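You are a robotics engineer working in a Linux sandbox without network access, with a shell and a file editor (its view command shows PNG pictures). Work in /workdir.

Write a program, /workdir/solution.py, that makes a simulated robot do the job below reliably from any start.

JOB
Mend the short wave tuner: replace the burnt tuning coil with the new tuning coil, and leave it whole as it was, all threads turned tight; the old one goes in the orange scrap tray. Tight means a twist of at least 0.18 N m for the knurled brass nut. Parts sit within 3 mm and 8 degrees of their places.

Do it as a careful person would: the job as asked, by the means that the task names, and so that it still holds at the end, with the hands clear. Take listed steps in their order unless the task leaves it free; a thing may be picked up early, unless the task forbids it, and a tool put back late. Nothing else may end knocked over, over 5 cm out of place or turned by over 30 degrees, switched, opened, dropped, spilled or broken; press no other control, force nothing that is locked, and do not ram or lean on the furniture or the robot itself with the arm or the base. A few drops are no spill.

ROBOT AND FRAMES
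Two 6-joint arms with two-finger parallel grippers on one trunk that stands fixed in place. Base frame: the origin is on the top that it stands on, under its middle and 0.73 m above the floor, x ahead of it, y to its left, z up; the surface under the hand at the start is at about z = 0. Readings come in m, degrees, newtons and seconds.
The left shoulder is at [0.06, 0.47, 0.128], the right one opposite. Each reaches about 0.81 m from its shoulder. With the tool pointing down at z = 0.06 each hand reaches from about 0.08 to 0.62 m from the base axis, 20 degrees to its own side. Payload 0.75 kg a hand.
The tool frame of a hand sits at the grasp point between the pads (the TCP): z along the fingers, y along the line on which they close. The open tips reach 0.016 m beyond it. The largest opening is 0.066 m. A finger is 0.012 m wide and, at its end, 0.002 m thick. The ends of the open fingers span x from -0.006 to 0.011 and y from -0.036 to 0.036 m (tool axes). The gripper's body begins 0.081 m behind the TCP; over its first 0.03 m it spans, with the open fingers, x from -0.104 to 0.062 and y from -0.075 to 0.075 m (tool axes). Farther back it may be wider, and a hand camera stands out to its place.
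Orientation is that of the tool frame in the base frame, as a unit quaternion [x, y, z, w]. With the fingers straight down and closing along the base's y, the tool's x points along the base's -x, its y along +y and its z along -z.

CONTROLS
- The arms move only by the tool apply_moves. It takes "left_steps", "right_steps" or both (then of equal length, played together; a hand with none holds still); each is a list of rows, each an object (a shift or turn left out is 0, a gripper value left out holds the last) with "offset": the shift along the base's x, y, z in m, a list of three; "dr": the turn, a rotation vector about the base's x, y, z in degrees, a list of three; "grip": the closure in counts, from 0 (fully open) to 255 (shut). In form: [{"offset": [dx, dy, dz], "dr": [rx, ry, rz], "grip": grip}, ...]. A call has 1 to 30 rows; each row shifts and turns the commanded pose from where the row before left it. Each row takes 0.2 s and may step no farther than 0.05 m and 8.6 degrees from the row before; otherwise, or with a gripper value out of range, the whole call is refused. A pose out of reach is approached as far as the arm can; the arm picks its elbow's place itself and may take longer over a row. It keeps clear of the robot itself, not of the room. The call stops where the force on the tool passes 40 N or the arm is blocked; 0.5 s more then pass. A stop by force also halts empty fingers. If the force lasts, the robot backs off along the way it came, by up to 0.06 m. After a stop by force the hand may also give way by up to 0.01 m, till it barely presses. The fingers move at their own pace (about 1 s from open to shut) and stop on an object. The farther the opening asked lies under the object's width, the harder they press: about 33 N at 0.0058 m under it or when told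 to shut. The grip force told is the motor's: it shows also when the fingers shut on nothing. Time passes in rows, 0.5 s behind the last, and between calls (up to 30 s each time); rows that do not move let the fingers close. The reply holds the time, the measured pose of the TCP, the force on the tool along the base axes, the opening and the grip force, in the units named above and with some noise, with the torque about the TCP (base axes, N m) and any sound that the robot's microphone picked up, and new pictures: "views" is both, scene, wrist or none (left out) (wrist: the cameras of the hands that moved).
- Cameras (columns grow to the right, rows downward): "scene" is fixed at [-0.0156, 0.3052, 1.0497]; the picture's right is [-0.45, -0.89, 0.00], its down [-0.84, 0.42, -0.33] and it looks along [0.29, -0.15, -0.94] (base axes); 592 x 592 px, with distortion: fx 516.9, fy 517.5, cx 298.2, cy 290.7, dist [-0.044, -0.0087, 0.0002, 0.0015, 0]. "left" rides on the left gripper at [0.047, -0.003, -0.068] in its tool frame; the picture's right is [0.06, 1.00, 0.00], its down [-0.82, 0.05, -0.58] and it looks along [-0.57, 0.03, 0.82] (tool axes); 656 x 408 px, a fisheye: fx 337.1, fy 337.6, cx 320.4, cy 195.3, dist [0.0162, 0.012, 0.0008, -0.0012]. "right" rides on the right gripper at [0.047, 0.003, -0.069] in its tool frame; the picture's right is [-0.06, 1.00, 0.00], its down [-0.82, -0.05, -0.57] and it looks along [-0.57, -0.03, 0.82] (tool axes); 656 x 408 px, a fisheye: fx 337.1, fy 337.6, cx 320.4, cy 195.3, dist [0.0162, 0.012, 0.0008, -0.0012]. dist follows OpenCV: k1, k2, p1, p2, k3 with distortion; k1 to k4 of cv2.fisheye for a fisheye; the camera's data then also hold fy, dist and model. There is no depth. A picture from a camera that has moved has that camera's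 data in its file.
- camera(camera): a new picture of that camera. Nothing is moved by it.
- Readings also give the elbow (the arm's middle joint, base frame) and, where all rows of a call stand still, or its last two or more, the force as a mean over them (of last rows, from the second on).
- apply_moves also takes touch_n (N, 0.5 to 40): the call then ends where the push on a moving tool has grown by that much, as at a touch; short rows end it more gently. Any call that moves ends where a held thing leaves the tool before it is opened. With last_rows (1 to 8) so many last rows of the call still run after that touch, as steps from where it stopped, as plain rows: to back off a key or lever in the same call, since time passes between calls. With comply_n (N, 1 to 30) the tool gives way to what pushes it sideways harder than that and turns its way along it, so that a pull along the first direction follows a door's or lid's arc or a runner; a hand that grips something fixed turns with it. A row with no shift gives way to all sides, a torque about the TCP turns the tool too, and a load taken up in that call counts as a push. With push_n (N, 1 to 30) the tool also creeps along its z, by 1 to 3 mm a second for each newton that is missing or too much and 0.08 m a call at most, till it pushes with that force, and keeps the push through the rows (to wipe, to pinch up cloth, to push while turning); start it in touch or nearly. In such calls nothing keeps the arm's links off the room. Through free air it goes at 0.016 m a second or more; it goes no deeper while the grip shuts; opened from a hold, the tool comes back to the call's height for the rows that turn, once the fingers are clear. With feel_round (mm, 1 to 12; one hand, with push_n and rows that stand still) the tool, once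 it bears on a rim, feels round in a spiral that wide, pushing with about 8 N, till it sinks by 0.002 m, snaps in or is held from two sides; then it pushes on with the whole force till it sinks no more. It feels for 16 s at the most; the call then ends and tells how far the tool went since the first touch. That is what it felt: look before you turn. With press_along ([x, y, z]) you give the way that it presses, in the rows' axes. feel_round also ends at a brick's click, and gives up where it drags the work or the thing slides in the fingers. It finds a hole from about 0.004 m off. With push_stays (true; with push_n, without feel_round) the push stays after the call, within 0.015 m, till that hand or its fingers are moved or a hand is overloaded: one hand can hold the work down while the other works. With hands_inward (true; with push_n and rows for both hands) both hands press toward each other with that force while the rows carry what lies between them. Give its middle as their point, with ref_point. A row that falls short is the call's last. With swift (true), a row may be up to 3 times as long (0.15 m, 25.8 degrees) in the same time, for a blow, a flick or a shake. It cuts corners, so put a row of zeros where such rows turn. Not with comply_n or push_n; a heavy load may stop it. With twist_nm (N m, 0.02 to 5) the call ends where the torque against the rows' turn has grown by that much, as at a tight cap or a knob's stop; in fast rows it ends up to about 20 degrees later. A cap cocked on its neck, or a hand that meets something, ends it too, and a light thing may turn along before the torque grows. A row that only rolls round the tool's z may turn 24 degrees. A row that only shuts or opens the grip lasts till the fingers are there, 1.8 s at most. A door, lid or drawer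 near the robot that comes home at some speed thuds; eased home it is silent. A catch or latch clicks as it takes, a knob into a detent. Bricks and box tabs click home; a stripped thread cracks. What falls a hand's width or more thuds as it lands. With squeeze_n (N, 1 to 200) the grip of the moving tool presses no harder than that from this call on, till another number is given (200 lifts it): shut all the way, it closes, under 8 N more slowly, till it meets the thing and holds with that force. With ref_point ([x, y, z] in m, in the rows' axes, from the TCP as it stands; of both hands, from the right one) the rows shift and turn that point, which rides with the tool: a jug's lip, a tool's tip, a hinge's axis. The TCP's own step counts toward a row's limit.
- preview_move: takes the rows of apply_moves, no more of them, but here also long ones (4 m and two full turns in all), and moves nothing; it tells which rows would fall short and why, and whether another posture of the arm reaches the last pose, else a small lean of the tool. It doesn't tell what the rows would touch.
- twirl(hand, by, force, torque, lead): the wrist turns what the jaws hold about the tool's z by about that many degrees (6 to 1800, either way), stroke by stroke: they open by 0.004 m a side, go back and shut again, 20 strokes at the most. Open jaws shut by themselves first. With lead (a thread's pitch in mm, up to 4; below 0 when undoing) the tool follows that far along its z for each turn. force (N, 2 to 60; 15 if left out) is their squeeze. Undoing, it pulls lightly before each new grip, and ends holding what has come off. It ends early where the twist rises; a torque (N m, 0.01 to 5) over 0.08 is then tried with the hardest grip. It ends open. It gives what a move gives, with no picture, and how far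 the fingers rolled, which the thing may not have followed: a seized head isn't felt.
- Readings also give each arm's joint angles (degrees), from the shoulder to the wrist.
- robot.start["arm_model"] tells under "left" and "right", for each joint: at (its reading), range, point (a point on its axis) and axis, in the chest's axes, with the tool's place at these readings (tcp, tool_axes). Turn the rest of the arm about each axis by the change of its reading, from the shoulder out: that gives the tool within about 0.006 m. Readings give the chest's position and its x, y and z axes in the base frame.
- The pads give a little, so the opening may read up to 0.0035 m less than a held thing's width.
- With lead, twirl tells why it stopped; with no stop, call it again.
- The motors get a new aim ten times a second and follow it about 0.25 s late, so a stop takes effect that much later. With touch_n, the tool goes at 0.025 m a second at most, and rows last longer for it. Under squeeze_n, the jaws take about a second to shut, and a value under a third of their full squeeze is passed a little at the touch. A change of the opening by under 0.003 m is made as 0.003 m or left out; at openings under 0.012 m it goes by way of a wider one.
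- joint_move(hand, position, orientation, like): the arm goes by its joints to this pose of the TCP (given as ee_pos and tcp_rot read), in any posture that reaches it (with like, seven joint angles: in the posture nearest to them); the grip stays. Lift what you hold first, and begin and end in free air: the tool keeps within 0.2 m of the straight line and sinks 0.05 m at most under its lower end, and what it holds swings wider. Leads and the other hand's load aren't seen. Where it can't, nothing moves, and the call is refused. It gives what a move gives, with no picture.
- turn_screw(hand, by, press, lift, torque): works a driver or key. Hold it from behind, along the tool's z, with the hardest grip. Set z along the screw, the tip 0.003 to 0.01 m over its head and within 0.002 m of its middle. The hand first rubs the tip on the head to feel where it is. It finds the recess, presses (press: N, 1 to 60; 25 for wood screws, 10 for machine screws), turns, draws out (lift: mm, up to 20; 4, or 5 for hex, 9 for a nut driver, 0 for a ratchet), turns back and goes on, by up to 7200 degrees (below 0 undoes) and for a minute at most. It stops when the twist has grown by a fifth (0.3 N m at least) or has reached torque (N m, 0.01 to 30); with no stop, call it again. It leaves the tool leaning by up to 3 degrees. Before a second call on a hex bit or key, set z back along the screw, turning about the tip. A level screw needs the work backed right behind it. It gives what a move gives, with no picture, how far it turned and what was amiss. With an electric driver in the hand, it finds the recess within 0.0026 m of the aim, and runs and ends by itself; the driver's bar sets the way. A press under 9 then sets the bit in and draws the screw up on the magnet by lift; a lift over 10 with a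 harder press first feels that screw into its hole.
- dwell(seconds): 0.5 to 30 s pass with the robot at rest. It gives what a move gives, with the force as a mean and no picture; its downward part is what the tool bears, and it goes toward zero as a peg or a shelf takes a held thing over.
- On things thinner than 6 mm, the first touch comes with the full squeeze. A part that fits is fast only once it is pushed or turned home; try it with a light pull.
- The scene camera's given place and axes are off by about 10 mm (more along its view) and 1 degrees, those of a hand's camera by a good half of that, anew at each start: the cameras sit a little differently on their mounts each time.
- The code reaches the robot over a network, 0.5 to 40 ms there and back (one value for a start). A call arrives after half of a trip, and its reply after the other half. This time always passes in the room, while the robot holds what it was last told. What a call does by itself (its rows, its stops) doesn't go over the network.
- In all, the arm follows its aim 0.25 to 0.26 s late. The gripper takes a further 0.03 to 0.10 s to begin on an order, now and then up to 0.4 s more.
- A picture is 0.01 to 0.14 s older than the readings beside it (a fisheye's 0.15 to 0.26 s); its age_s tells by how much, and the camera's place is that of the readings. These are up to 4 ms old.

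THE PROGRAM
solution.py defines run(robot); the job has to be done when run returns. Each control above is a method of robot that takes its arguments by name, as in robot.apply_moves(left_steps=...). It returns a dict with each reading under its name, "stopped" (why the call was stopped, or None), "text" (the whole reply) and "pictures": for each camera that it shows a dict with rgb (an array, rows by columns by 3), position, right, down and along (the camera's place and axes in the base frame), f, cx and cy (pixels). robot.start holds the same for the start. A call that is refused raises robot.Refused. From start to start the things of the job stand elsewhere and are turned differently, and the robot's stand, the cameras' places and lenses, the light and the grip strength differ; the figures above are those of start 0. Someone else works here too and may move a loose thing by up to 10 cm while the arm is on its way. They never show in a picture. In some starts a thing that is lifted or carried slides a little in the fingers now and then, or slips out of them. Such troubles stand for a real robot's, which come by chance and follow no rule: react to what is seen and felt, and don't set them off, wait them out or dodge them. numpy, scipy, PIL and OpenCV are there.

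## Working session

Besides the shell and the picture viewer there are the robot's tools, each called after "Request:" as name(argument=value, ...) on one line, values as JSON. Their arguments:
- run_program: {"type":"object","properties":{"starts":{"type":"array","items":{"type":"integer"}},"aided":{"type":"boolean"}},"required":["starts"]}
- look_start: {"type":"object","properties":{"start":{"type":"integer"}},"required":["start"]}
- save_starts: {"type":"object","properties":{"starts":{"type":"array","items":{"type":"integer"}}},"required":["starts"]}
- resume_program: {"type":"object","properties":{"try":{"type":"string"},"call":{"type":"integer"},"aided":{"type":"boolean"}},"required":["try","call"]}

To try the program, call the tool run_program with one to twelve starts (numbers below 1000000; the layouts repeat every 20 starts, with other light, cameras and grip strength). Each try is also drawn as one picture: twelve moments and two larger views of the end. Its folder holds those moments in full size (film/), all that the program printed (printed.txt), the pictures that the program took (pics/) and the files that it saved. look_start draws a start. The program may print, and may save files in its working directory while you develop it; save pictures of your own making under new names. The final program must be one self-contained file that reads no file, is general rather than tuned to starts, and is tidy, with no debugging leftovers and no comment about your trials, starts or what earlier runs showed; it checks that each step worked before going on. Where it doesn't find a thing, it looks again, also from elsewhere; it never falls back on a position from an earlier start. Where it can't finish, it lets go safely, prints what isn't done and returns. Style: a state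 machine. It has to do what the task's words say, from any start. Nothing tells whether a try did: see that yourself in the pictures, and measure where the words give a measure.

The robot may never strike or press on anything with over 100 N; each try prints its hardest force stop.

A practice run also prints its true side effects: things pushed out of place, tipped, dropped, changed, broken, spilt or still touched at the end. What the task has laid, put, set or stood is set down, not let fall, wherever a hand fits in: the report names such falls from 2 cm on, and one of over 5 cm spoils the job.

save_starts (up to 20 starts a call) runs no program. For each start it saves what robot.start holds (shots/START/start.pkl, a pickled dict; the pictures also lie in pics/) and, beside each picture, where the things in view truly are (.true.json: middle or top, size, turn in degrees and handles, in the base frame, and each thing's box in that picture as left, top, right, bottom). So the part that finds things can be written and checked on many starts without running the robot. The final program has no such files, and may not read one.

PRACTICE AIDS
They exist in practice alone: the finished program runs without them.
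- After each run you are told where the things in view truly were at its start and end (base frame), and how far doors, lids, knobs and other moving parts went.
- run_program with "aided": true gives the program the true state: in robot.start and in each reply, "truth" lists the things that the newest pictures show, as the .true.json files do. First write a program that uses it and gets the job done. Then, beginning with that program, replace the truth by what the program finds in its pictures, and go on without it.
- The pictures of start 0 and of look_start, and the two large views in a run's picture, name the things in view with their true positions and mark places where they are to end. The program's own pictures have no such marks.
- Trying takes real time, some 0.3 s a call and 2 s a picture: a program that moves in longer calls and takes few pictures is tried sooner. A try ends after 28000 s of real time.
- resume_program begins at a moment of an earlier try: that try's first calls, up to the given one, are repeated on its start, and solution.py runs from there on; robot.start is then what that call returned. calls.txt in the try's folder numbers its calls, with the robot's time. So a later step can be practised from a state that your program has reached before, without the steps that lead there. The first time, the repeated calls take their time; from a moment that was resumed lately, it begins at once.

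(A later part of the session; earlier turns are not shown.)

```bash
cd /workdir/dev; cat p8_hands.py
```

```text
# ---------------------------------------------------------------- handling

Plan = namedtuple("Plan", "arm grasp pose")
# Angles between the tool and a part's axis, the handiest first.
TILTS = np.array([0, 15, 25, 35, -55, 55, -48, 48, -62, 62, 90, -90, 72, -72, 108, -108, 125, -125, 140, -140,
                  180, 155]) * DEG
# Where the mouth of a bore is tried, round the place at which the rod was seen.
TRIES = [np.zeros(3)] + [radius * level(angle * DEG) for radius, count in ((1.5 * MM, 6), (2.9 * MM, 10))
                         for angle in np.arange(count) * 360 / count]


def spins(pose):
    """The turns of a round part about its own axis at which it can be gripped."""
    angles = np.arange(0, 360, 15) if abs(pose.axis[2]) > 0.7 else (0, 180, 20, -20, 160, -160)
    return [pose @ upright(np.zeros(3), angle * DEG) for angle in angles]


def spun_like(pose, other):
    return Pose(pose.p, swing(other.axis, pose.axis) @ other.R)


def opening(part):
    return min(OPENING, 2 * part.radius + 15 * MM)


def backed(tool, part):
    """The tool drawn back from a grip until the fingers are clear of the part."""
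    return tool + Z * 0.015 * norm(tool.axis[:2]) - tool.axis * (0.026 if part is NUT else 0.045)


class Hands:
    """Looking for things, taking them, carrying them and putting them on the board or the rod."""

    def __init__(self, link):
        self.robot = Robot(link)
        self.bench = Bench(self.robot)
        self.resting = set()
        self.attempt, self.setbacks = None, []

    # ---- moving and looking

    def gap(self, arm):
        return clearance(arm, [arm.q], hand_spheres(arm), self.bench.solids())

    def nearest_arms(self, point):
        return sorted((arm for arm in self.robot.arms if not arm.held), key=lambda arm: norm(point - arm.shoulder))

    def travel(self, arm, pose, alone=True):
        other = self.robot.other(arm)
        if alone and not other.held:
            self.rest(other)
        self.resting.discard(arm)
        goal = arm.posture(pose)
        path = goal is not None and route(arm, goal, self.bench.solids(), other)
        if not path or not self.robot.follow(arm, path, 0.03 if arm.held else 0.04):
            raise Trouble(f"the {arm.name} hand did not get where it had to go")
        if not arm.knows_aim and self.gap(arm) > 0.04:
            self.robot.reset_aim(arm)

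    def rest(self, arm):
        if arm not in self.resting:
            self.travel(arm, pointing([0.28, 0.4 * arm.side, 0.2], -0.3 * arm.side), alone=False)
            self.resting.add(arm)

    def look(self, arm, sure=False):
        """A new view; it also shows how a held part hangs, and with `sure` it has to."""
        view = self.bench.view(self.robot.picture(arm), arm)
        if arm.held and not self.bench.see_hold(view) and sure:
            raise Trouble(f"the {arm.held.part.name} does not hang as it should")
        return view

    def look_at(self, arm, point, away, swung=0.0, lean=0.0):
        """A view of `point`, under the fingertips and `away` from the camera; None if out of reach."""
        spot = Pose(-arm.mount.p - away * (turn(-Y * 19 * DEG) @ Z))
        for more, less in product((0, 12, 24, 36), (1, 0.5)):
            pose = pointing(point, heading(point - arm.shoulder) + swung * less, lean + more * DEG) @ spot
            if strain_of(arm, [pose], OPENING, self.bench.solids()) < 1:
                self.travel(arm, pose)
                if arm.width < OPENING - 4 * MM:
                    self.robot.grip(arm, OPENING)
                view = self.look(arm)
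                self.bench.see_board(view)
                return view
        return None

    def views_of(self, known, away):
        """Views of the place where a thing was, then of all parts of the board, the nearest first."""
        middle = np.array([0.35, 0, 0]) if known is None else known
        sweep = sorted((np.array([x, y, 0.02]) for x in (0.22, 0.34, 0.46) for y in (-0.38, -0.13, 0.13, 0.38)),
                       key=lambda point: norm(point - middle))
        near = [] if known is None else [(known, away, 0.0), (known, away + 0.06, 45 * DEG)]
        for point, away, swung in near + [(point, 0.3, 0.0) for point in sweep]:
            for arm in self.nearest_arms(point):
                view = self.look_at(arm, point, away, swung)
                if view:
                    yield view
                    break

    def find_tuner(self):
        known = self.bench.tuner @ np.array([0, 0.02, 0.08]) if self.bench.survey.knows_tuner else None
        for view in self.views_of(known, 0.22):
            if self.bench.see_tuner(view):
                return view
        raise Trouble("the tuner is nowhere to be seen")

    def find(self, thing, near=None):
        bench = self.bench
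        if thing in bench.on_rod and bench.see(self.find_tuner(), thing):
            return
        pose = bench.pose_of(thing)
        for view in self.views_of(near if pose is None else pose.p, 0.2):
            bench.refresh(view, without=thing)
            if bench.see(view, thing):
                return self.look_at_end(thing)
        bench.forget(thing)
        raise Trouble(f"the {thing.name} is nowhere to be seen")

    def look_at_end(self, thing):
        """Looks along a can or a nut that lies on its side, whose two ends look alike from above."""
        pose = self.bench.pose_of(thing)
        if thing in (CAN, NUT) and abs(pose.axis[2]) < 0.7:
            middle = thing.middle(pose)
            for arm in self.nearest_arms(middle):
                swung = np.clip(wrap(heading(pose.axis) - heading(middle - arm.shoulder), np.pi), -55 * DEG, 55 * DEG)
                view = self.look_at(arm, middle, 0.18, swung, 24 * DEG)
                if view and self.bench.see(view, thing):
                    return

    # ---- planning

    def rise(self, part, pose):
        """How far a part has to be lifted from `pose` to be free."""
        on_rod = self.bench.is_on_rod(pose)
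        return max(0.0, ROD_TOP + part.length + 15 * MM - pose.p[2]) if on_rod else 0.045

    def note_setback(self):
        if self.attempt:
            self.setbacks.append(self.attempt)
        self.attempt = None

    def reluctance(self, tool):
        """Grows once more than one attempt with the tool at about this pose has come to nothing."""
        changes = [tool.change_from(failed) / np.repeat([0.04, 30 * DEG], 3) for failed in self.setbacks]
        return max(0, sum(np.exp(-change @ change) for change in changes) - 1)

    def best_spin(self, arm, part, grasp, poses, lifting=True):
        """The least strain at which the arm can take or leave the part at one of the poses, and that pose."""
        solids, best = self.bench.solids(part), (np.inf, None)
        for rank, pose in enumerate(poses):
            rise = Z * self.rise(part, pose) * lifting
            for spun in spins(pose):
                tool = spun @ grasp
                strain = strain_of(arm, [tool, backed(tool, part), tool + rise], opening(part), solids)
                strain += 4 * abs(tool.R[2, 1]) + rank / len(poses) + self.reluctance(tool)
                best = min(best, (strain, spun), key=lambda pair: pair[0])
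            if best[0] < (rank + 1) / len(poses) + 0.5:
                break
        return best

    def plan(self, part, targets=None):
        """An arm and a grasp that suit the part where it is and at one of the targets; or None.

        Without targets the part is to be turned or pressed where it is, with the tool along its axis.
        """
        pose, best = self.bench.pose_of(part), (np.inf, None)
        beyonds = part.beyonds if pose.axis[2] < 0.7 else part.beyonds[:1]
        for rank, tilt in enumerate([0.0] if targets is None else TILTS):
            for arm, beyond in product(self.robot.arms, beyonds):
                grasp = part.grasp(tilt, beyond)
                strain, spun = self.best_spin(arm, part, grasp, [pose], targets is not None)
                strain += 0.1 * rank + (beyond - beyonds[0]) / (5 * MM)
                if targets is not None and strain < best[0]:
                    strain += self.best_spin(arm, part, grasp, targets)[0]
                best = min(best, (strain, Plan(arm, grasp, spun)), key=lambda pair: pair[0])
            if best[0] < 0.1 * rank + 1:
                break
        return best[1]

    def standing_room(self, part):
        return [] if part.pins else [part.standing(spot) for spot in self.bench.free_spots(part, PARKING[part])]

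    def lying_room(self, part):
        """Lying poses at the free places; best are those with the top towards a shoulder, whence it is easily stood up."""
        return [part.lying(spot, heading(min((arm.shoulder - spot for arm in self.robot.arms), key=norm)) + way * DEG)
                for way in (0, 30, -30, 60, -60, 90, -90, 135, -135, 180) for spot in self.bench.free_spots(part, SPARE_ROOM)]

    def inverted_room(self, part):
        return [Pose(spot, turn(Y * np.pi)) for spot in self.bench.free_spots(part, SPARE_ROOM)]

    @property
    def rooms(self):
        return self.standing_room, self.lying_room, self.inverted_room

    # ---- taking and leaving

    def sight(self, arm, part, expected):
        """A close view of a part that should be at `expected`, and the pose that it shows."""
        view = self.look(arm)
        located = part in self.bench.on_rod and self.bench.see_tuner(view)
        pose = self.bench.see(view, part) or (self.bench.pose_of(part) if located else None)
        if pose is None or norm(pose.p - expected.p) > 10 * MM or pose.axis @ expected.axis < np.cos(12 * DEG):
            raise Trouble(f"the {part.name} is not where it was")
        return view, spun_like(Pose(pose.p) if part in self.bench.on_rod else pose, expected)

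    def take(self, part, plan, alone=True):
        """Grips the part as planned; returns the last view of it from before."""
        if plan is None:
            raise Trouble(f"no hand can take the {part.name} where it is")
        robot, arm, self.attempt = self.robot, plan.arm, plan.pose @ plan.grasp
        self.travel(arm, backed(self.attempt, part), alone)
        if abs(arm.width - opening(part)) > 3 * MM:
            robot.grip(arm, opening(part))
        view, pose = self.sight(arm, part, plan.pose)
        robot.go(arm, pose @ plan.grasp + Z * 2 * MM, 0.012)
        self.close_on(arm, part, pose, plan.grasp)
        return view, pose

    def close_on(self, arm, part, pose, grasp):
        self.robot.settle(arm, pose @ grasp, across=0.8 * MM, height=1.2 * MM, angle=1.5 * DEG)
        if norm(arm.tool.p - pose @ grasp.p) > 3.5 * MM:
            raise Trouble(f"the fingers do not get round the {part.name}")
        self.robot.grip(arm, 0, part.squeeze)
        if not arm.spans(part):
            raise Trouble(f"the fingers missed the {part.name}")
        arm.held = Hold(part, grasp + Z * (pose.inv() @ arm.tool.p - grasp.p)[2])
        if part in self.bench.on_rod:
            self.bench.survey.loosen(1 * MM, 0.5 * DEG)
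        self.bench.forget(part)

    def lift(self, arm):
        start = arm.tool
        rise = self.rise(arm.held.part, load_pose(arm))
        for _ in range(3):
            if rise < 7 * MM or self.robot.feel(arm, start.p[2] + 7 * MM - arm.tool.p[2]):
                break
            self.robot.exert(arm, np.zeros(3), rows=2)
        else:
            raise Trouble(f"the {arm.held.part.name} does not come free")
        self.robot.go(arm, start + Z * rise, 0.012, free=False)
        return self.look(arm)

    def release(self, arm):
        part, pose = arm.held.part, load_pose(arm)
        self.robot.exert(arm, np.zeros(3), rows=2)
        self.robot.grip(arm, opening(part))
        arm.held, self.attempt = None, None
        self.bench.note(part, pose)
        if part in self.bench.on_rod:
            self.bench.survey.loosen(1 * MM, 0.5 * DEG)

    def let_go(self, arm):
        part = arm.held.part
        self.release(arm)
        self.robot.go(arm, backed(arm.tool, part), 0.015, free=False)

    def spin_for(self, arm, targets):
        part, grasp = arm.held
        for spare in (0, 5 * MM):
            _, pose = self.best_spin(arm, part, grasp, [target + Z * spare for target in targets])
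            if pose is not None:
                self.attempt = pose @ grasp
                return pose - Z * spare
        raise Trouble(f"the {arm.name} hand cannot put the {part.name} down as it holds it")

    def lower(self, arm, pose):
        """Lowers the held part until it rests at about `pose`; tells how much higher it stays."""
        if load_pose(arm).p[2] > pose.p[2] + 6 * MM:
            self.robot.go(arm, pose @ arm.held.grasp + Z * 4 * MM, 0.01, free=False)
        self.robot.feel(arm, min(pose.p[2] - load_pose(arm).p[2], 0) - 6 * MM)
        return load_pose(arm).p[2] - pose.p[2]

    def set_down(self, arm, targets):
        """Sets the held part down at one of the poses that `targets()` gives, looking once more from above."""
        for _ in range(4):
            pose = self.spin_for(arm, targets())
            self.travel(arm, pose @ arm.held.grasp + Z * 0.045)
            self.bench.refresh(self.look(arm))
            target = min(targets(), key=lambda target: norm(target.p - pose.p), default=None)
            if target and norm(target.p - pose.p) < 8 * MM and (load_pose(arm).axis @ pose.axis) > np.cos(8 * DEG):
                if self.lower(arm, spun_like(target, pose)) > 12 * MM:
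                    raise Trouble(f"something is in the way of the {arm.held.part.name}")
                return self.let_go(arm)
        raise Trouble(f"the place for the {arm.held.part.name} does not stay put")

    def park(self, arm):
        part, grasp = arm.held
        for room in self.rooms:
            if self.best_spin(arm, part, grasp, [pose + Z * 5 * MM for pose in room(part)])[1]:
                return self.set_down(arm, lambda: room(part))
        raise Trouble(f"there is no place for the {part.name} as it is held")

    def put_aside(self, part):
        """Brings a part to a free place, as near upright as one grip can."""
        plan = next(filter(None, (self.plan(part, room(part)) for room in self.rooms)), None)
        self.take(part, plan)
        self.lift(plan.arm)
        self.park(plan.arm)

    def look_past_load(self, arm, tool, view):
        """Sights the rod from as near the pose `tool` as the held part and the fingers allow, if they do."""
        tuner, solids = self.bench.tuner, self.bench.solids()
        rod = tuner @ np.vstack([ring(6 * MM, z, None, 6).points for z in (ROD_TOP, ROD_TOP - 10 * MM)])
        case = tuner @ np.vstack([edges.points for edges in TUNER.outline(tuner.inv() @ (tool @ arm.mount.p))])
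        for shift in sorted(grid(X * 0.012, Y * 0.012, 9), key=norm):
            seen_from = view.tool @ (tool + shift).inv()
            if (view.shows(view.project(seen_from @ rod)).all() and view.shows(view.project(seen_from @ case)).sum() > 25
                    and strain_of(arm, [tool + shift], arm.width, solids) < np.inf):
                self.travel(arm, tool + shift)
                if not self.bench.see_tuner(self.look(arm, sure=True)):
                    raise Trouble("the tuner is not where it was")
                return
        self.travel(arm, tool)

    def slip_on(self, arm, view):
        """Lowers the held part over the rod as far as it goes by itself."""
        robot, bench, part = self.robot, self.bench, arm.held.part
        spun = self.spin_for(arm, [bench.tuner + Z * part.loose])
        above = Z * self.rise(part, spun)
        self.look_past_load(arm, spun @ arm.held.grasp + above, view)
        if norm((bench.tuner.p - spun.p)[:2]) > 15 * MM:
            raise Trouble("the tuner has moved")
        loose = Pose(bench.tuner.p + Z * part.loose, spun.R)
        robot.go(arm, loose @ arm.held.grasp + above, 0.012)
        entry = loose + Z * (ROD_TOP + part.mouth - part.loose)
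        for count, offset in enumerate(TRIES):
            if count % 3 == 0:
                robot.go(arm, entry @ arm.held.grasp + offset + Z * 4 * MM, 0.012, free=False)
                self.look(arm, sure=True)
            goal, mouth = entry @ arm.held.grasp + offset, arm.held.grasp.inv() @ (-Z * part.mouth)
            robot.go(arm, goal + Z * 2.5 * MM, 0.006, free=False)
            robot.settle(arm, goal + Z * 2.5 * MM, across=0.35 * MM, height=1.3 * MM, angle=0.8 * DEG, point=mouth)
            robot.feel(arm, ROD_TOP - 5 * MM - (arm.tool @ mouth)[2], mouth)
            if (arm.tool @ mouth)[2] < ROD_TOP - 3 * MM:
                self.look(arm)
                return self.lower(arm, loose + offset / 2)
        raise Trouble(f"the {part.name} does not go over the rod")
```

```bash
cd /workdir/dev; cat p9_job.py; cat debug.py; cat x8.py
```

```text
# ---------------------------------------------------------------- the job

STROKE_END = 145 * DEG
HOLD_SPOT, FINGERTIP = np.array([0, -0.039, DECK]), np.array([0.004, 0, 0.017])
# Twists on the nut beyond the wrist's own friction, in N m: aimed at, and accepted if the pads slip first.
AIMED_TWIST, LEAST_TWIST = 0.28, 0.23
SEAT_STIFFNESS = 0.03 / DEG


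class Job(Hands):
    """The state machine: each state looks, acts and returns the next state."""

    def __init__(self, link):
        super().__init__(link)
        self.plugged = BURNT
        self.turns = 0.0
        self.twists = []
        self.interrupted, self.dropped_at = None, None

    def run(self):
        state, troubles, in_a_row = self.survey, 0, 0
        for _ in range(150):
            try:
                state, in_a_row = state(), 0
            except (Trouble, self.robot.link.Refused) as trouble:
                print(f"Trouble in {state.__doc__}: {trouble}")
                troubles, in_a_row = troubles + 1, in_a_row + 1
                self.note_setback()
                if state != self.recover:
                    self.interrupted = state
                state = self.recover
            if state is None:
                return print("The tuner is mended.")
            if troubles > 20 or in_a_row > 4:
                break
        self.give_up(self.interrupted if state == self.recover else state)

    def give_up(self, state):
        for arm in self.robot.arms:
            for action in (self.free_hand, self.put_down_here, self.rest):
                try:
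                    action(arm)
                except (Trouble, self.robot.link.Refused) as trouble:
                    print(f"Trouble in leaving off: {trouble}")
        print(f"Not done: {state.__doc__}, and the steps after it.")

    def put_down_here(self, arm):
        """Lowers what the hand holds, as it hangs, on to whatever is below."""
        if arm.held:
            for _ in range(8):
                self.robot.go(arm, arm.tool - Z * max(0, self.gap(arm) - 8 * MM), 0.012)
            self.robot.feel(arm, -0.02)
            self.let_go(arm)

    def free_hand(self, arm):
        """Puts down what the hand still holds, and draws it back from whatever it is near."""
        robot, bench = self.robot, self.bench
        if arm.held and not arm.spans(arm.held.part):
            self.dropped_at, arm.held = arm.tool.p * [1, 1, 0] + Z * 0.03, None
        if arm.held:
            part, pose = arm.held.part, load_pose(arm)
            if bench.is_on_rod(pose) and pose.p[2] < ROD_TOP + part.mouth - 3 * MM:
                self.lower(arm, Pose([*pose.p[:2], min(pose.p[2], part.loose)], pose.R))
                self.let_go(arm)
            else:
                if self.gap(arm) < 12 * MM:
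                    self.lift(arm)
                self.park(arm)
        elif self.gap(arm) < 12 * MM:
            if arm.width > 3 * MM:
                robot.grip(arm, arm.width + 12 * MM)
            robot.go(arm, backed(arm.tool, CAN), 0.015, free=False)

    def recover(self):
        """getting the hands free and finding what is lost"""
        self.bench.survey.loosen()
        self.resting.clear()
        for arm in sorted(self.robot.arms, key=lambda arm: not arm.held):
            self.free_hand(arm)
        if self.interrupted != self.survey:
            for part in (CAN, NUT, BURNT, NEW):
                if self.bench.pose_of(part) is None:
                    self.find(part, self.dropped_at)
        return self.interrupted

    def survey(self):
        """finding the tuner, the tray and the new coil"""
        bench = self.bench
        for arm in self.robot.arms:
            view = bench.view(self.robot.link.start["pictures"][arm.name], arm)
            bench.survey.see_fingers(view)
            bench.see_board(view)
            bench.see_tuner(view)
        if not bench.survey.knows_tuner:
            self.find_tuner()
        bench.board[:] = [[np.inf], [-np.inf]]
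        for arm in self.robot.arms:
            for swung, lean, away in ((0, 10, 0.25), (35, 15, 0.17), (-35, 30, 0.17)):
                view = self.look_at(arm, bench.tuner @ np.array([0, 0.01, 0.09]), away, swung * DEG, lean * DEG)
                if view and not bench.see_tuner(view):
                    raise Trouble("the tuner is not where it was")
        for thing, side in ((TRAY, -0.24), (NEW, 0.26)):
            for view in self.views_of(bench.tuner @ (Y * side), 0.27):
                bench.see(view, STAND)
                if bench.see(view, thing):
                    break
            else:
                raise Trouble(f"the {thing.name} is nowhere to be seen")
        return self.take_off_nut

    def grip_nut(self):
        plan = self.plan(NUT)
        self.take(NUT, plan)
        return plan.arm

    def regrip_nut(self, arm, way):
        """Lets go of the nut, rolls back to where a stroke in direction `way` begins, and grips again."""
        robot, grasp = self.robot, NUT.grasp(0.0, NUT.beyonds[0])
        place = load_pose(arm).p
        self.release(arm)
        robot.roll(arm, -way * STROKE_END - arm.rolled)
        _, nut = self.sight(arm, NUT, Pose(place, (arm.tool @ grasp.inv()).R))
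        self.close_on(arm, NUT, nut, grasp)
        return nut.p[2]

    def take_off_nut(self):
        """taking off the nut"""
        robot = self.robot
        self.find(NUT)
        if self.bench.is_parked(NUT):
            return self.take_off_can
        if NUT not in self.bench.on_rod:
            self.put_aside(NUT)
            return self.take_off_nut
        arm = self.grip_nut()
        for _ in range(14):
            height = self.regrip_nut(arm, -1)
            robot.roll(arm, -STROKE_END - arm.rolled, 14 * DEG)
            if height > NUT.loose - 2.5 * MM and robot.feel(arm, 5 * MM):
                self.lift(arm)
                self.park(arm)
                return self.take_off_nut
        raise Trouble("the nut does not come off")

    def take_off_can(self):
        """taking off the can"""
        self.find(CAN)
        if self.bench.is_parked(CAN):
            return self.unplug_burnt_coil
        self.put_aside(CAN)
        return self.take_off_can

    def plan_unplugging(self):
        """A hand and its pose for holding the tuner down, and a plan for the other hand to pull."""
        bench, best = self.bench, (np.inf, None)
        spot, coil = bench.tuner @ HOLD_SPOT, bench.pose_of(BURNT)
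        for holder in self.robot.arms:
            puller, holds, pulls = self.robot.other(holder), [], []
            for swung, lean, roll in product((-30, -15, 0, 15, 30), (35, 45), (-160, 0, 160)):
                pose = (pointing(spot, heading(spot - holder.shoulder) + swung * DEG, lean * DEG)
                        @ Pose(R=turn(Z * roll * DEG)) @ Pose(-FINGERTIP))
                strain = strain_of(holder, [pose + Z * 5 * MM, backed(pose, BURNT)], 0, bench.solids())
                if strain < np.inf:
                    holds.append((strain + (lean - 35) / 20, pose, hand_cloud(holder, [pose], 0)))
            for tilt, spun in product((20, 28, 36), spins(coil)):
                grasp = BURNT.grasp(tilt * DEG, BURNT.beyonds[0])
                tools = [spun @ grasp, backed(spun @ grasp, BURNT), spun @ grasp + Z * 0.045]
                strain = strain_of(puller, tools, opening(BURNT), bench.solids(BURNT))
                if strain < np.inf:
                    pulls.append((strain + tilt / 40, Plan(puller, grasp, spun), hand_cloud(puller, tools, opening(BURNT))))
            for hold, pull in product(holds, pulls):
                gap = cloud_gap(hold[2], pull[2])
                strain = hold[0] + pull[0] + (max(0, 30 * MM - gap) / (10 * MM)) ** 2 if gap > 8 * MM else np.inf
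                best = min(best, (strain, (holder, hold[1], pull[1])), key=lambda pair: pair[0])
        if best[1] is None:
            raise Trouble("the two hands have no room at the tuner")
        return best[1]

    def hold_tuner_down(self, arm, pose):
        robot = self.robot
        self.travel(arm, backed(pose, BURNT))
        robot.grip(arm, 0, 30)
        robot.go(arm, pose + Z * 5 * MM, 0.012)
        robot.settle(arm, pose + Z * 4 * MM, across=1.5 * MM, height=2.5 * MM, angle=1.5 * DEG)
        if robot.feel(arm, -12 * MM, FINGERTIP) or not robot.exert(arm, -Z * 21, FINGERTIP, rows=8):
            raise Trouble("the hand does not come to rest on the tuner")
        self.bench.survey.loosen(1 * MM, 0.5 * DEG)

    def unplug_burnt_coil(self):
        """pulling the burnt coil out of its socket"""
        robot = self.robot
        if self.plugged is not BURNT:
            return self.scrap_burnt_coil
        self.find(BURNT)
        holder, pose, plan = self.plan_unplugging()
        self.hold_tuner_down(holder, pose)
        self.take(BURNT, plan, alone=False)
        arm, start, holding = plan.arm, plan.arm.tool, holder.tool
        inward = unit((arm.shoulder - start.p) * [1, 1, 0])
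        for force in range(4, 42, 2):
            pulled = robot.exert(arm, force * (Z + 0.15 * inward), rows=2)
            if "pop" in robot.heard or arm.tool.p[2] - start.p[2] > 5 * MM + 3 * max(0, holder.tool.p[2] - holding.p[2]):
                self.plugged = None
            if self.plugged is None or not pulled or holder.tool.p[2] > holding.p[2] + 3 * MM:
                break
        if arm.tool.p[2] > start.p[2] + 14 * MM:
            robot.go(arm, start + Z * 10 * MM, 0.006, free=False)
        self.let_go(arm)
        robot.go(holder, backed(holder.tool, BURNT), 0.01, free=False)
        self.bench.survey.loosen()
        if self.plugged:
            raise Trouble("the burnt coil does not come out")
        return self.scrap_burnt_coil

    def scrap_places(self):
        tray = self.bench.places[TRAY]
        return [BURNT.lying(tray.p * [1, 1, 0] + Z * TRAY_FLOOR, heading(tray.R[:, 1]) + way * DEG)
                for way in (0, 180, 25, -25, 155, 205, 60, -60, 120, 240)]

    def scrap_burnt_coil(self):
        """putting the burnt coil in the scrap tray"""
        self.find(BURNT)
        if self.bench.is_in_tray(BURNT):
            return self.lay_on_new_coil
        self.find(TRAY)
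        plan = self.plan(BURNT, self.scrap_places())
        if plan is None:
            self.put_aside(BURNT)
        else:
            self.take(BURNT, plan)
            self.lift(plan.arm)
            self.set_down(plan.arm, self.scrap_places)
        return self.scrap_burnt_coil

    def lay_on(self, part):
        """Tells whether a part is well down on the rod; if not, brings it there or to a handier place."""
        self.find(part)
        if self.bench.on_rod.get(part, np.inf) < part.loose + 2.8 * MM:
            return True
        plan = self.plan(part, [self.bench.tuner + Z * part.loose])
        if plan is None:
            self.put_aside(part)
        else:
            self.take(part, plan)
            self.slip_on(plan.arm, self.lift(plan.arm))
            self.let_go(plan.arm)
        return False

    def lay_on_new_coil(self):
        """putting the new coil on the rod"""
        return self.plug_new_coil if self.lay_on(NEW) else self.lay_on_new_coil

    def align_pins(self, arm, view, coil):
        """Turns the held coil until the stripe over its pins runs along the tuner, as the socket does."""
        for _ in range(4):
            stripe = stripe_heading(view, coil)
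            if stripe is None:
                raise Trouble("the coil's stripe is not to be seen")
            miss = wrap(stripe - heading(self.bench.tuner.R[:, 1]), np.pi)
            if abs(miss) < 2 * DEG:
                return
            self.robot.roll(arm, miss, 10 * DEG)
            view, coil = self.look(arm), load_pose(arm)
            view.uncover()

    def plug_new_coil(self):
        """pressing the new coil into its socket"""
        robot = self.robot
        if self.plugged is NEW:
            return self.put_on_can
        if not self.lay_on(NEW):
            return self.plug_new_coil
        plan = self.plan(NEW)
        view, coil = self.take(NEW, plan)
        arm = plan.arm
        self.align_pins(arm, view, coil)
        for wiggle in np.array([0, 3, -6, 9, -12, 16, -20]) * DEG:
            robot.roll(arm, wiggle, 3 * DEG)
            robot.feel(arm, -12 * MM)
            if load_pose(arm).p[2] < NEW.home + 4.5 * MM:
                break
        else:
            raise Trouble("the coil's pins do not find their holes")
        for force in range(8, 42, 2):
            if not robot.exert(arm, -Z * force, rows=2) or "snap" in robot.heard:
                break
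        if "snap" in robot.heard or not robot.feel(arm, 4 * MM):
            self.plugged = NEW
        self.let_go(arm)
        if self.plugged is not NEW:
            raise Trouble("the new coil does not hold in its socket")
        return self.put_on_can

    def put_on_can(self):
        """putting the can back"""
        return self.lay_on_nut if self.lay_on(CAN) else self.put_on_can

    def lay_on_nut(self):
        """putting the nut on the rod"""
        self.turns = 0.0
        return self.tighten_nut if self.lay_on(NUT) else self.lay_on_nut

    def screw_on(self, arm):
        """One stroke, in steps that shrink as the twist grows; returns the twist that the nut took twice."""
        robot, begun, place = self.robot, arm.rolled, arm.tool.p
        robot.exert(arm, -Z * 1)
        step, loaded, taken = 3 * DEG, 0.0, [0.0, 0.0]
        while (arm.rolled < STROKE_END and taken[-2] < AIMED_TWIST and loaded < 16 * DEG
               and norm((arm.tool.p - place)[:2]) < 5 * MM):
            robot.roll(arm, step)
            self.twists.append(arm.twist)
            twist = arm.twist - min(np.median(self.twists), 0.13)
            taken, loaded = sorted(taken + [twist]), loaded + step * (twist > LEAST_TWIST)
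            step = np.clip((AIMED_TWIST + 0.03 - twist) / SEAT_STIFFNESS, 1.5 * DEG, 9 * DEG)
        self.turns += (arm.rolled - begun) / (2 * np.pi)
        return taken[-2]

    def tighten_nut(self):
        """screwing the nut tight"""
        if NUT not in self.bench.on_rod:
            return self.lay_on_nut
        arm = self.grip_nut()
        for _ in range(14):
            self.regrip_nut(arm, 1)
            twist = self.screw_on(arm)
            if twist > LEAST_TWIST:
                print(f"The nut took {twist:.2f} N m after {self.turns:.1f} turns.")
                self.let_go(arm)
                return self.check_work
        self.lift(arm)
        raise Trouble("the nut does not get tight")

    def check_work(self):
        """checking the work"""
        bench = self.bench
        self.find(NUT)
        if not bench.is_home(NUT, 3 * MM if self.turns > 4.5 else 1.7 * MM):
            return self.take_off_nut
        for arm in self.robot.arms:
            self.rest(arm)
        return None


def run(robot):
    Job(robot).run()


# ======================= dev logging only =======================
import pickle, traceback, time
np.set_printoptions(precision=1, suppress=True, linewidth=200)
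LOG, VIEWS, CALLS = [], [], []


def say(*a):
    LOG.append(f"{len(CALLS):4d} " + " ".join(str(x) for x in a))


def md(d):
    return np.r_[d[:3] * 1e3, d[3:] / DEG]


class Logged:
    def __init__(self, link):
        self.link, self.start, self.Refused = link, link.start, link.Refused
        self.truth = None

    def __getattr__(self, name):
        def call(**k):
            r = getattr(self.link, name)(**k)
            CALLS.append((name, k, {x: y for x, y in r.items() if x not in ("pictures",)}))
            if name == "camera": self.truth = r.get("truth")
            extra = [l for l in r["text"].split("\n") if not l.startswith(("time_s", "left_", "right_", "chest", "left joints", "right joints", "truth", "head pan")) and name != "camera"]
            if extra: say("!!", extra)
            return r
        return call


def wrap_method(cls, name, after, before=None):
    orig = getattr(cls, name)
    def f(self, *a, **k):
        if before: before(self, *a, **k)
        r = orig(self, *a, **k)
        if after: after(self, r, *a, **k)
        return r
    f.__name__, f.__doc__ = orig.__name__, orig.__doc__
    setattr(cls, name, f)


FITS = []
_fit = fit
def fit(views, outline, *a, **k):
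    f = _fit(views, outline, *a, **k); FITS.append(f); return f
_best = best_fit
def best_fit(*a, **k):
    f = _best(*a, **k); FITS.append(f); return f

TRUE = {NUT: "knurled brass nut", CAN: "screening can", NEW: "new tuning coil", BURNT: "burnt tuning coil", TRAY: "orange scrap tray", TUNER: "tuner case", STAND: ""}
JOB = []
def true_of(thing):
    for t in JOB[0].robot.link.truth or []:
        if t["name"] == TRUE[thing] and "centre" in t: return t
def vs_truth(thing, pose):
    t = true_of(thing)
    if not t or pose is None: return ""
    c = pose @ (-Z * thing.length / 2) if isinstance(thing, Part) else pose @ np.array([0, 0.04 * (thing is TUNER), t["centre"][2]])
    return f"err {(c - t['centre']) * 1e3} tilt {np.arccos(np.clip(pose.axis[2], -1, 1)) / DEG:.0f}/{t['tilt']}"
_pl = plausible
def plausible(f): FITS.append(f); return _pl(f)
_cv = convincing
def convincing(f): FITS.append(f); return _cv(f)
def lastfit():
    return f"{FITS[-1].found}/{FITS[-1].share:.2f}" if FITS else "-"
def on_view(self, v, pic, arm):
    VIEWS.append(dict(call=len(CALLS), arm=arm.name, pic=pic, q=arm.q, width=arm.width, errors=arm.errors, gain=v.gain, tuner=(self.tuner.p, self.tuner.R),
                      on_rod={p.name: z for p, z in self.on_rod.items()}, places={p.name: (x.p, x.R) for p, x in self.places.items()},
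                      held=arm.held and (arm.held.part.name, arm.held.grasp.p, arm.held.grasp.R), truth=JOB[0].robot.link.truth))
    say("view", len(VIEWS) - 1, arm.name)
wrap_method(Bench, "view", on_view)
wrap_method(Bench, "see", lambda s, r, v, t, **k: say("  see", t.name, lastfit(), None if r is None else (r.p * 1e3), "rod" if t in s.on_rod else "", vs_truth(t, r)), lambda *a, **k: FITS.clear())
PRE = {}
def pre_tuner(s, v): FITS.clear(); PRE["t"] = v.pose.inv() @ (s.tuner @ (Z * ROD_TOP))
wrap_method(Bench, "see_tuner", lambda s, r, v: say("  tuner", r, len(FITS), lastfit(), "rod moved in view", v.pose.R @ (v.pose.inv() @ (s.tuner @ (Z * ROD_TOP)) - PRE["t"]) * 1e3, vs_truth(TUNER, s.tuner)), pre_tuner)
def pre_hold(s, v): FITS.clear(); PRE["h"] = v.arm.held.grasp
wrap_method(Bench, "see_hold", lambda s, r, v: say("  hold", r, len(FITS), lastfit(), "change", md(v.arm.held.grasp.inv().change_from(PRE["h"].inv())), vs_truth(v.arm.held.part, load_pose(v.arm))), pre_hold)
def state_of(arm):
    o = f"{arm.name[0]} w {arm.width * 1e3:.1f} up {arm.upthrust:.1f} tw {arm.twist:.2f}"
    p = load_pose(arm) if arm.held else arm.tool
    return o + f" {'load' if arm.held else 'tool'} {(JOB[0].bench.tuner.inv() @ p).p * 1e3}"
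wrap_method(Hands, "plan", lambda s, r, part, *a, **k: say("plan", part.name, r and (r.arm.name, round(np.arctan2(r.grasp.axis[0], -r.grasp.axis[2]) / DEG), r.arm.posture(r.pose @ r.grasp) / DEG)))
wrap_method(Hands, "close_on", lambda s, r, arm, *a: say("gripped", state_of(arm)))
wrap_method(Hands, "lower", lambda s, r, arm, *a: say("lowered", f"{r * 1e3:.1f}", state_of(arm)))
wrap_method(Robot, "reset_aim", lambda s, r, arm: say("  reset aim", arm.slack / DEG))
wrap_method(Robot, "exert", lambda s, r, arm, force, *a, **k: say("  exert", force, state_of(arm)))
wrap_method(Robot, "roll", lambda s, r, arm, angle, *a, **k: say("  roll", round(angle / DEG, 1), state_of(arm)))
wrap_method(Robot, "feel", lambda s, r, arm, rise, *a, **k: say("  feel", round(rise * 1e3, 1), r, len(CALLS) - PRE["f"], state_of(arm)), lambda *a, **k: PRE.update(f=len(CALLS)))
wrap_method(Robot, "settle", lambda s, r, arm, *a, **k: say("  settle", len(CALLS) - PRE["s"], md(a[0].change_from(arm.tool))), lambda *a, **k: PRE.update(s=len(CALLS)))
for _n in [n for n, f in vars(Job).items() if callable(f) and f.__doc__ and f.__doc__[0].islower()]:
    wrap_method(Job, _n, None, lambda s, *a, n=_n: say("STATE", n))
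_stripe = stripe_heading
def stripe_heading(v, p):
    r = _stripe(v, p); say("  stripe", r and round(r / DEG, 1)); return r
_print = print
def print(*a):
    say("PRINT", *a); _print(len(CALLS), *a)


def run(robot):
    job = Job(Logged(robot)); JOB.append(job)
    try:
        job.run()
    except Exception:
        print(traceback.format_exc()[-900:])
    finally:
        open("log.txt", "w").write("\n".join(LOG) + "\n")
        pickle.dump(dict(start=robot.start, views=VIEWS, calls=CALLS), open("views.pkl", "wb"))


# ======================= experiment: parts laid down wrongly =======================
_TILTS = TILTS
DONE = set()
def mischief(job, part, stages):
    global TILTS
    b = job.bench
    for stage in stages:
        job.find(part)
        TILTS = np.array([40, -40, 45, -45, 50, -50, 55, -55, 130, -130, 135, -135, 140, -140, 125, -125]) * DEG
        targets = (lambda: job.lying_room(part)) if stage == "lie" else (lambda: [Pose(s, turn(Y * np.pi)) for s in b.free_spots(part, SPARE_ROOM)])
        plan = job.plan(part, targets())
        TILTS = _TILTS
        say("MISCHIEF", part.name, stage)
        job.take(part, plan); job.lift(plan.arm); job.set_down(plan.arm, targets)
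        near = part.middle(b.places[part]); b.forget(part); job.find(part, near)
def hook(name, part, stages):
    orig = getattr(Job, name)
    def f(self):
        if name not in DONE:
            DONE.add(name); mischief(self, part, stages)
        return orig(self)
    f.__doc__ = orig.__doc__
    setattr(Job, name, f)
hook("put_on_can", CAN, ["lie", "invert"])
hook("lay_on_nut", NUT, ["lie", "invert"])
```

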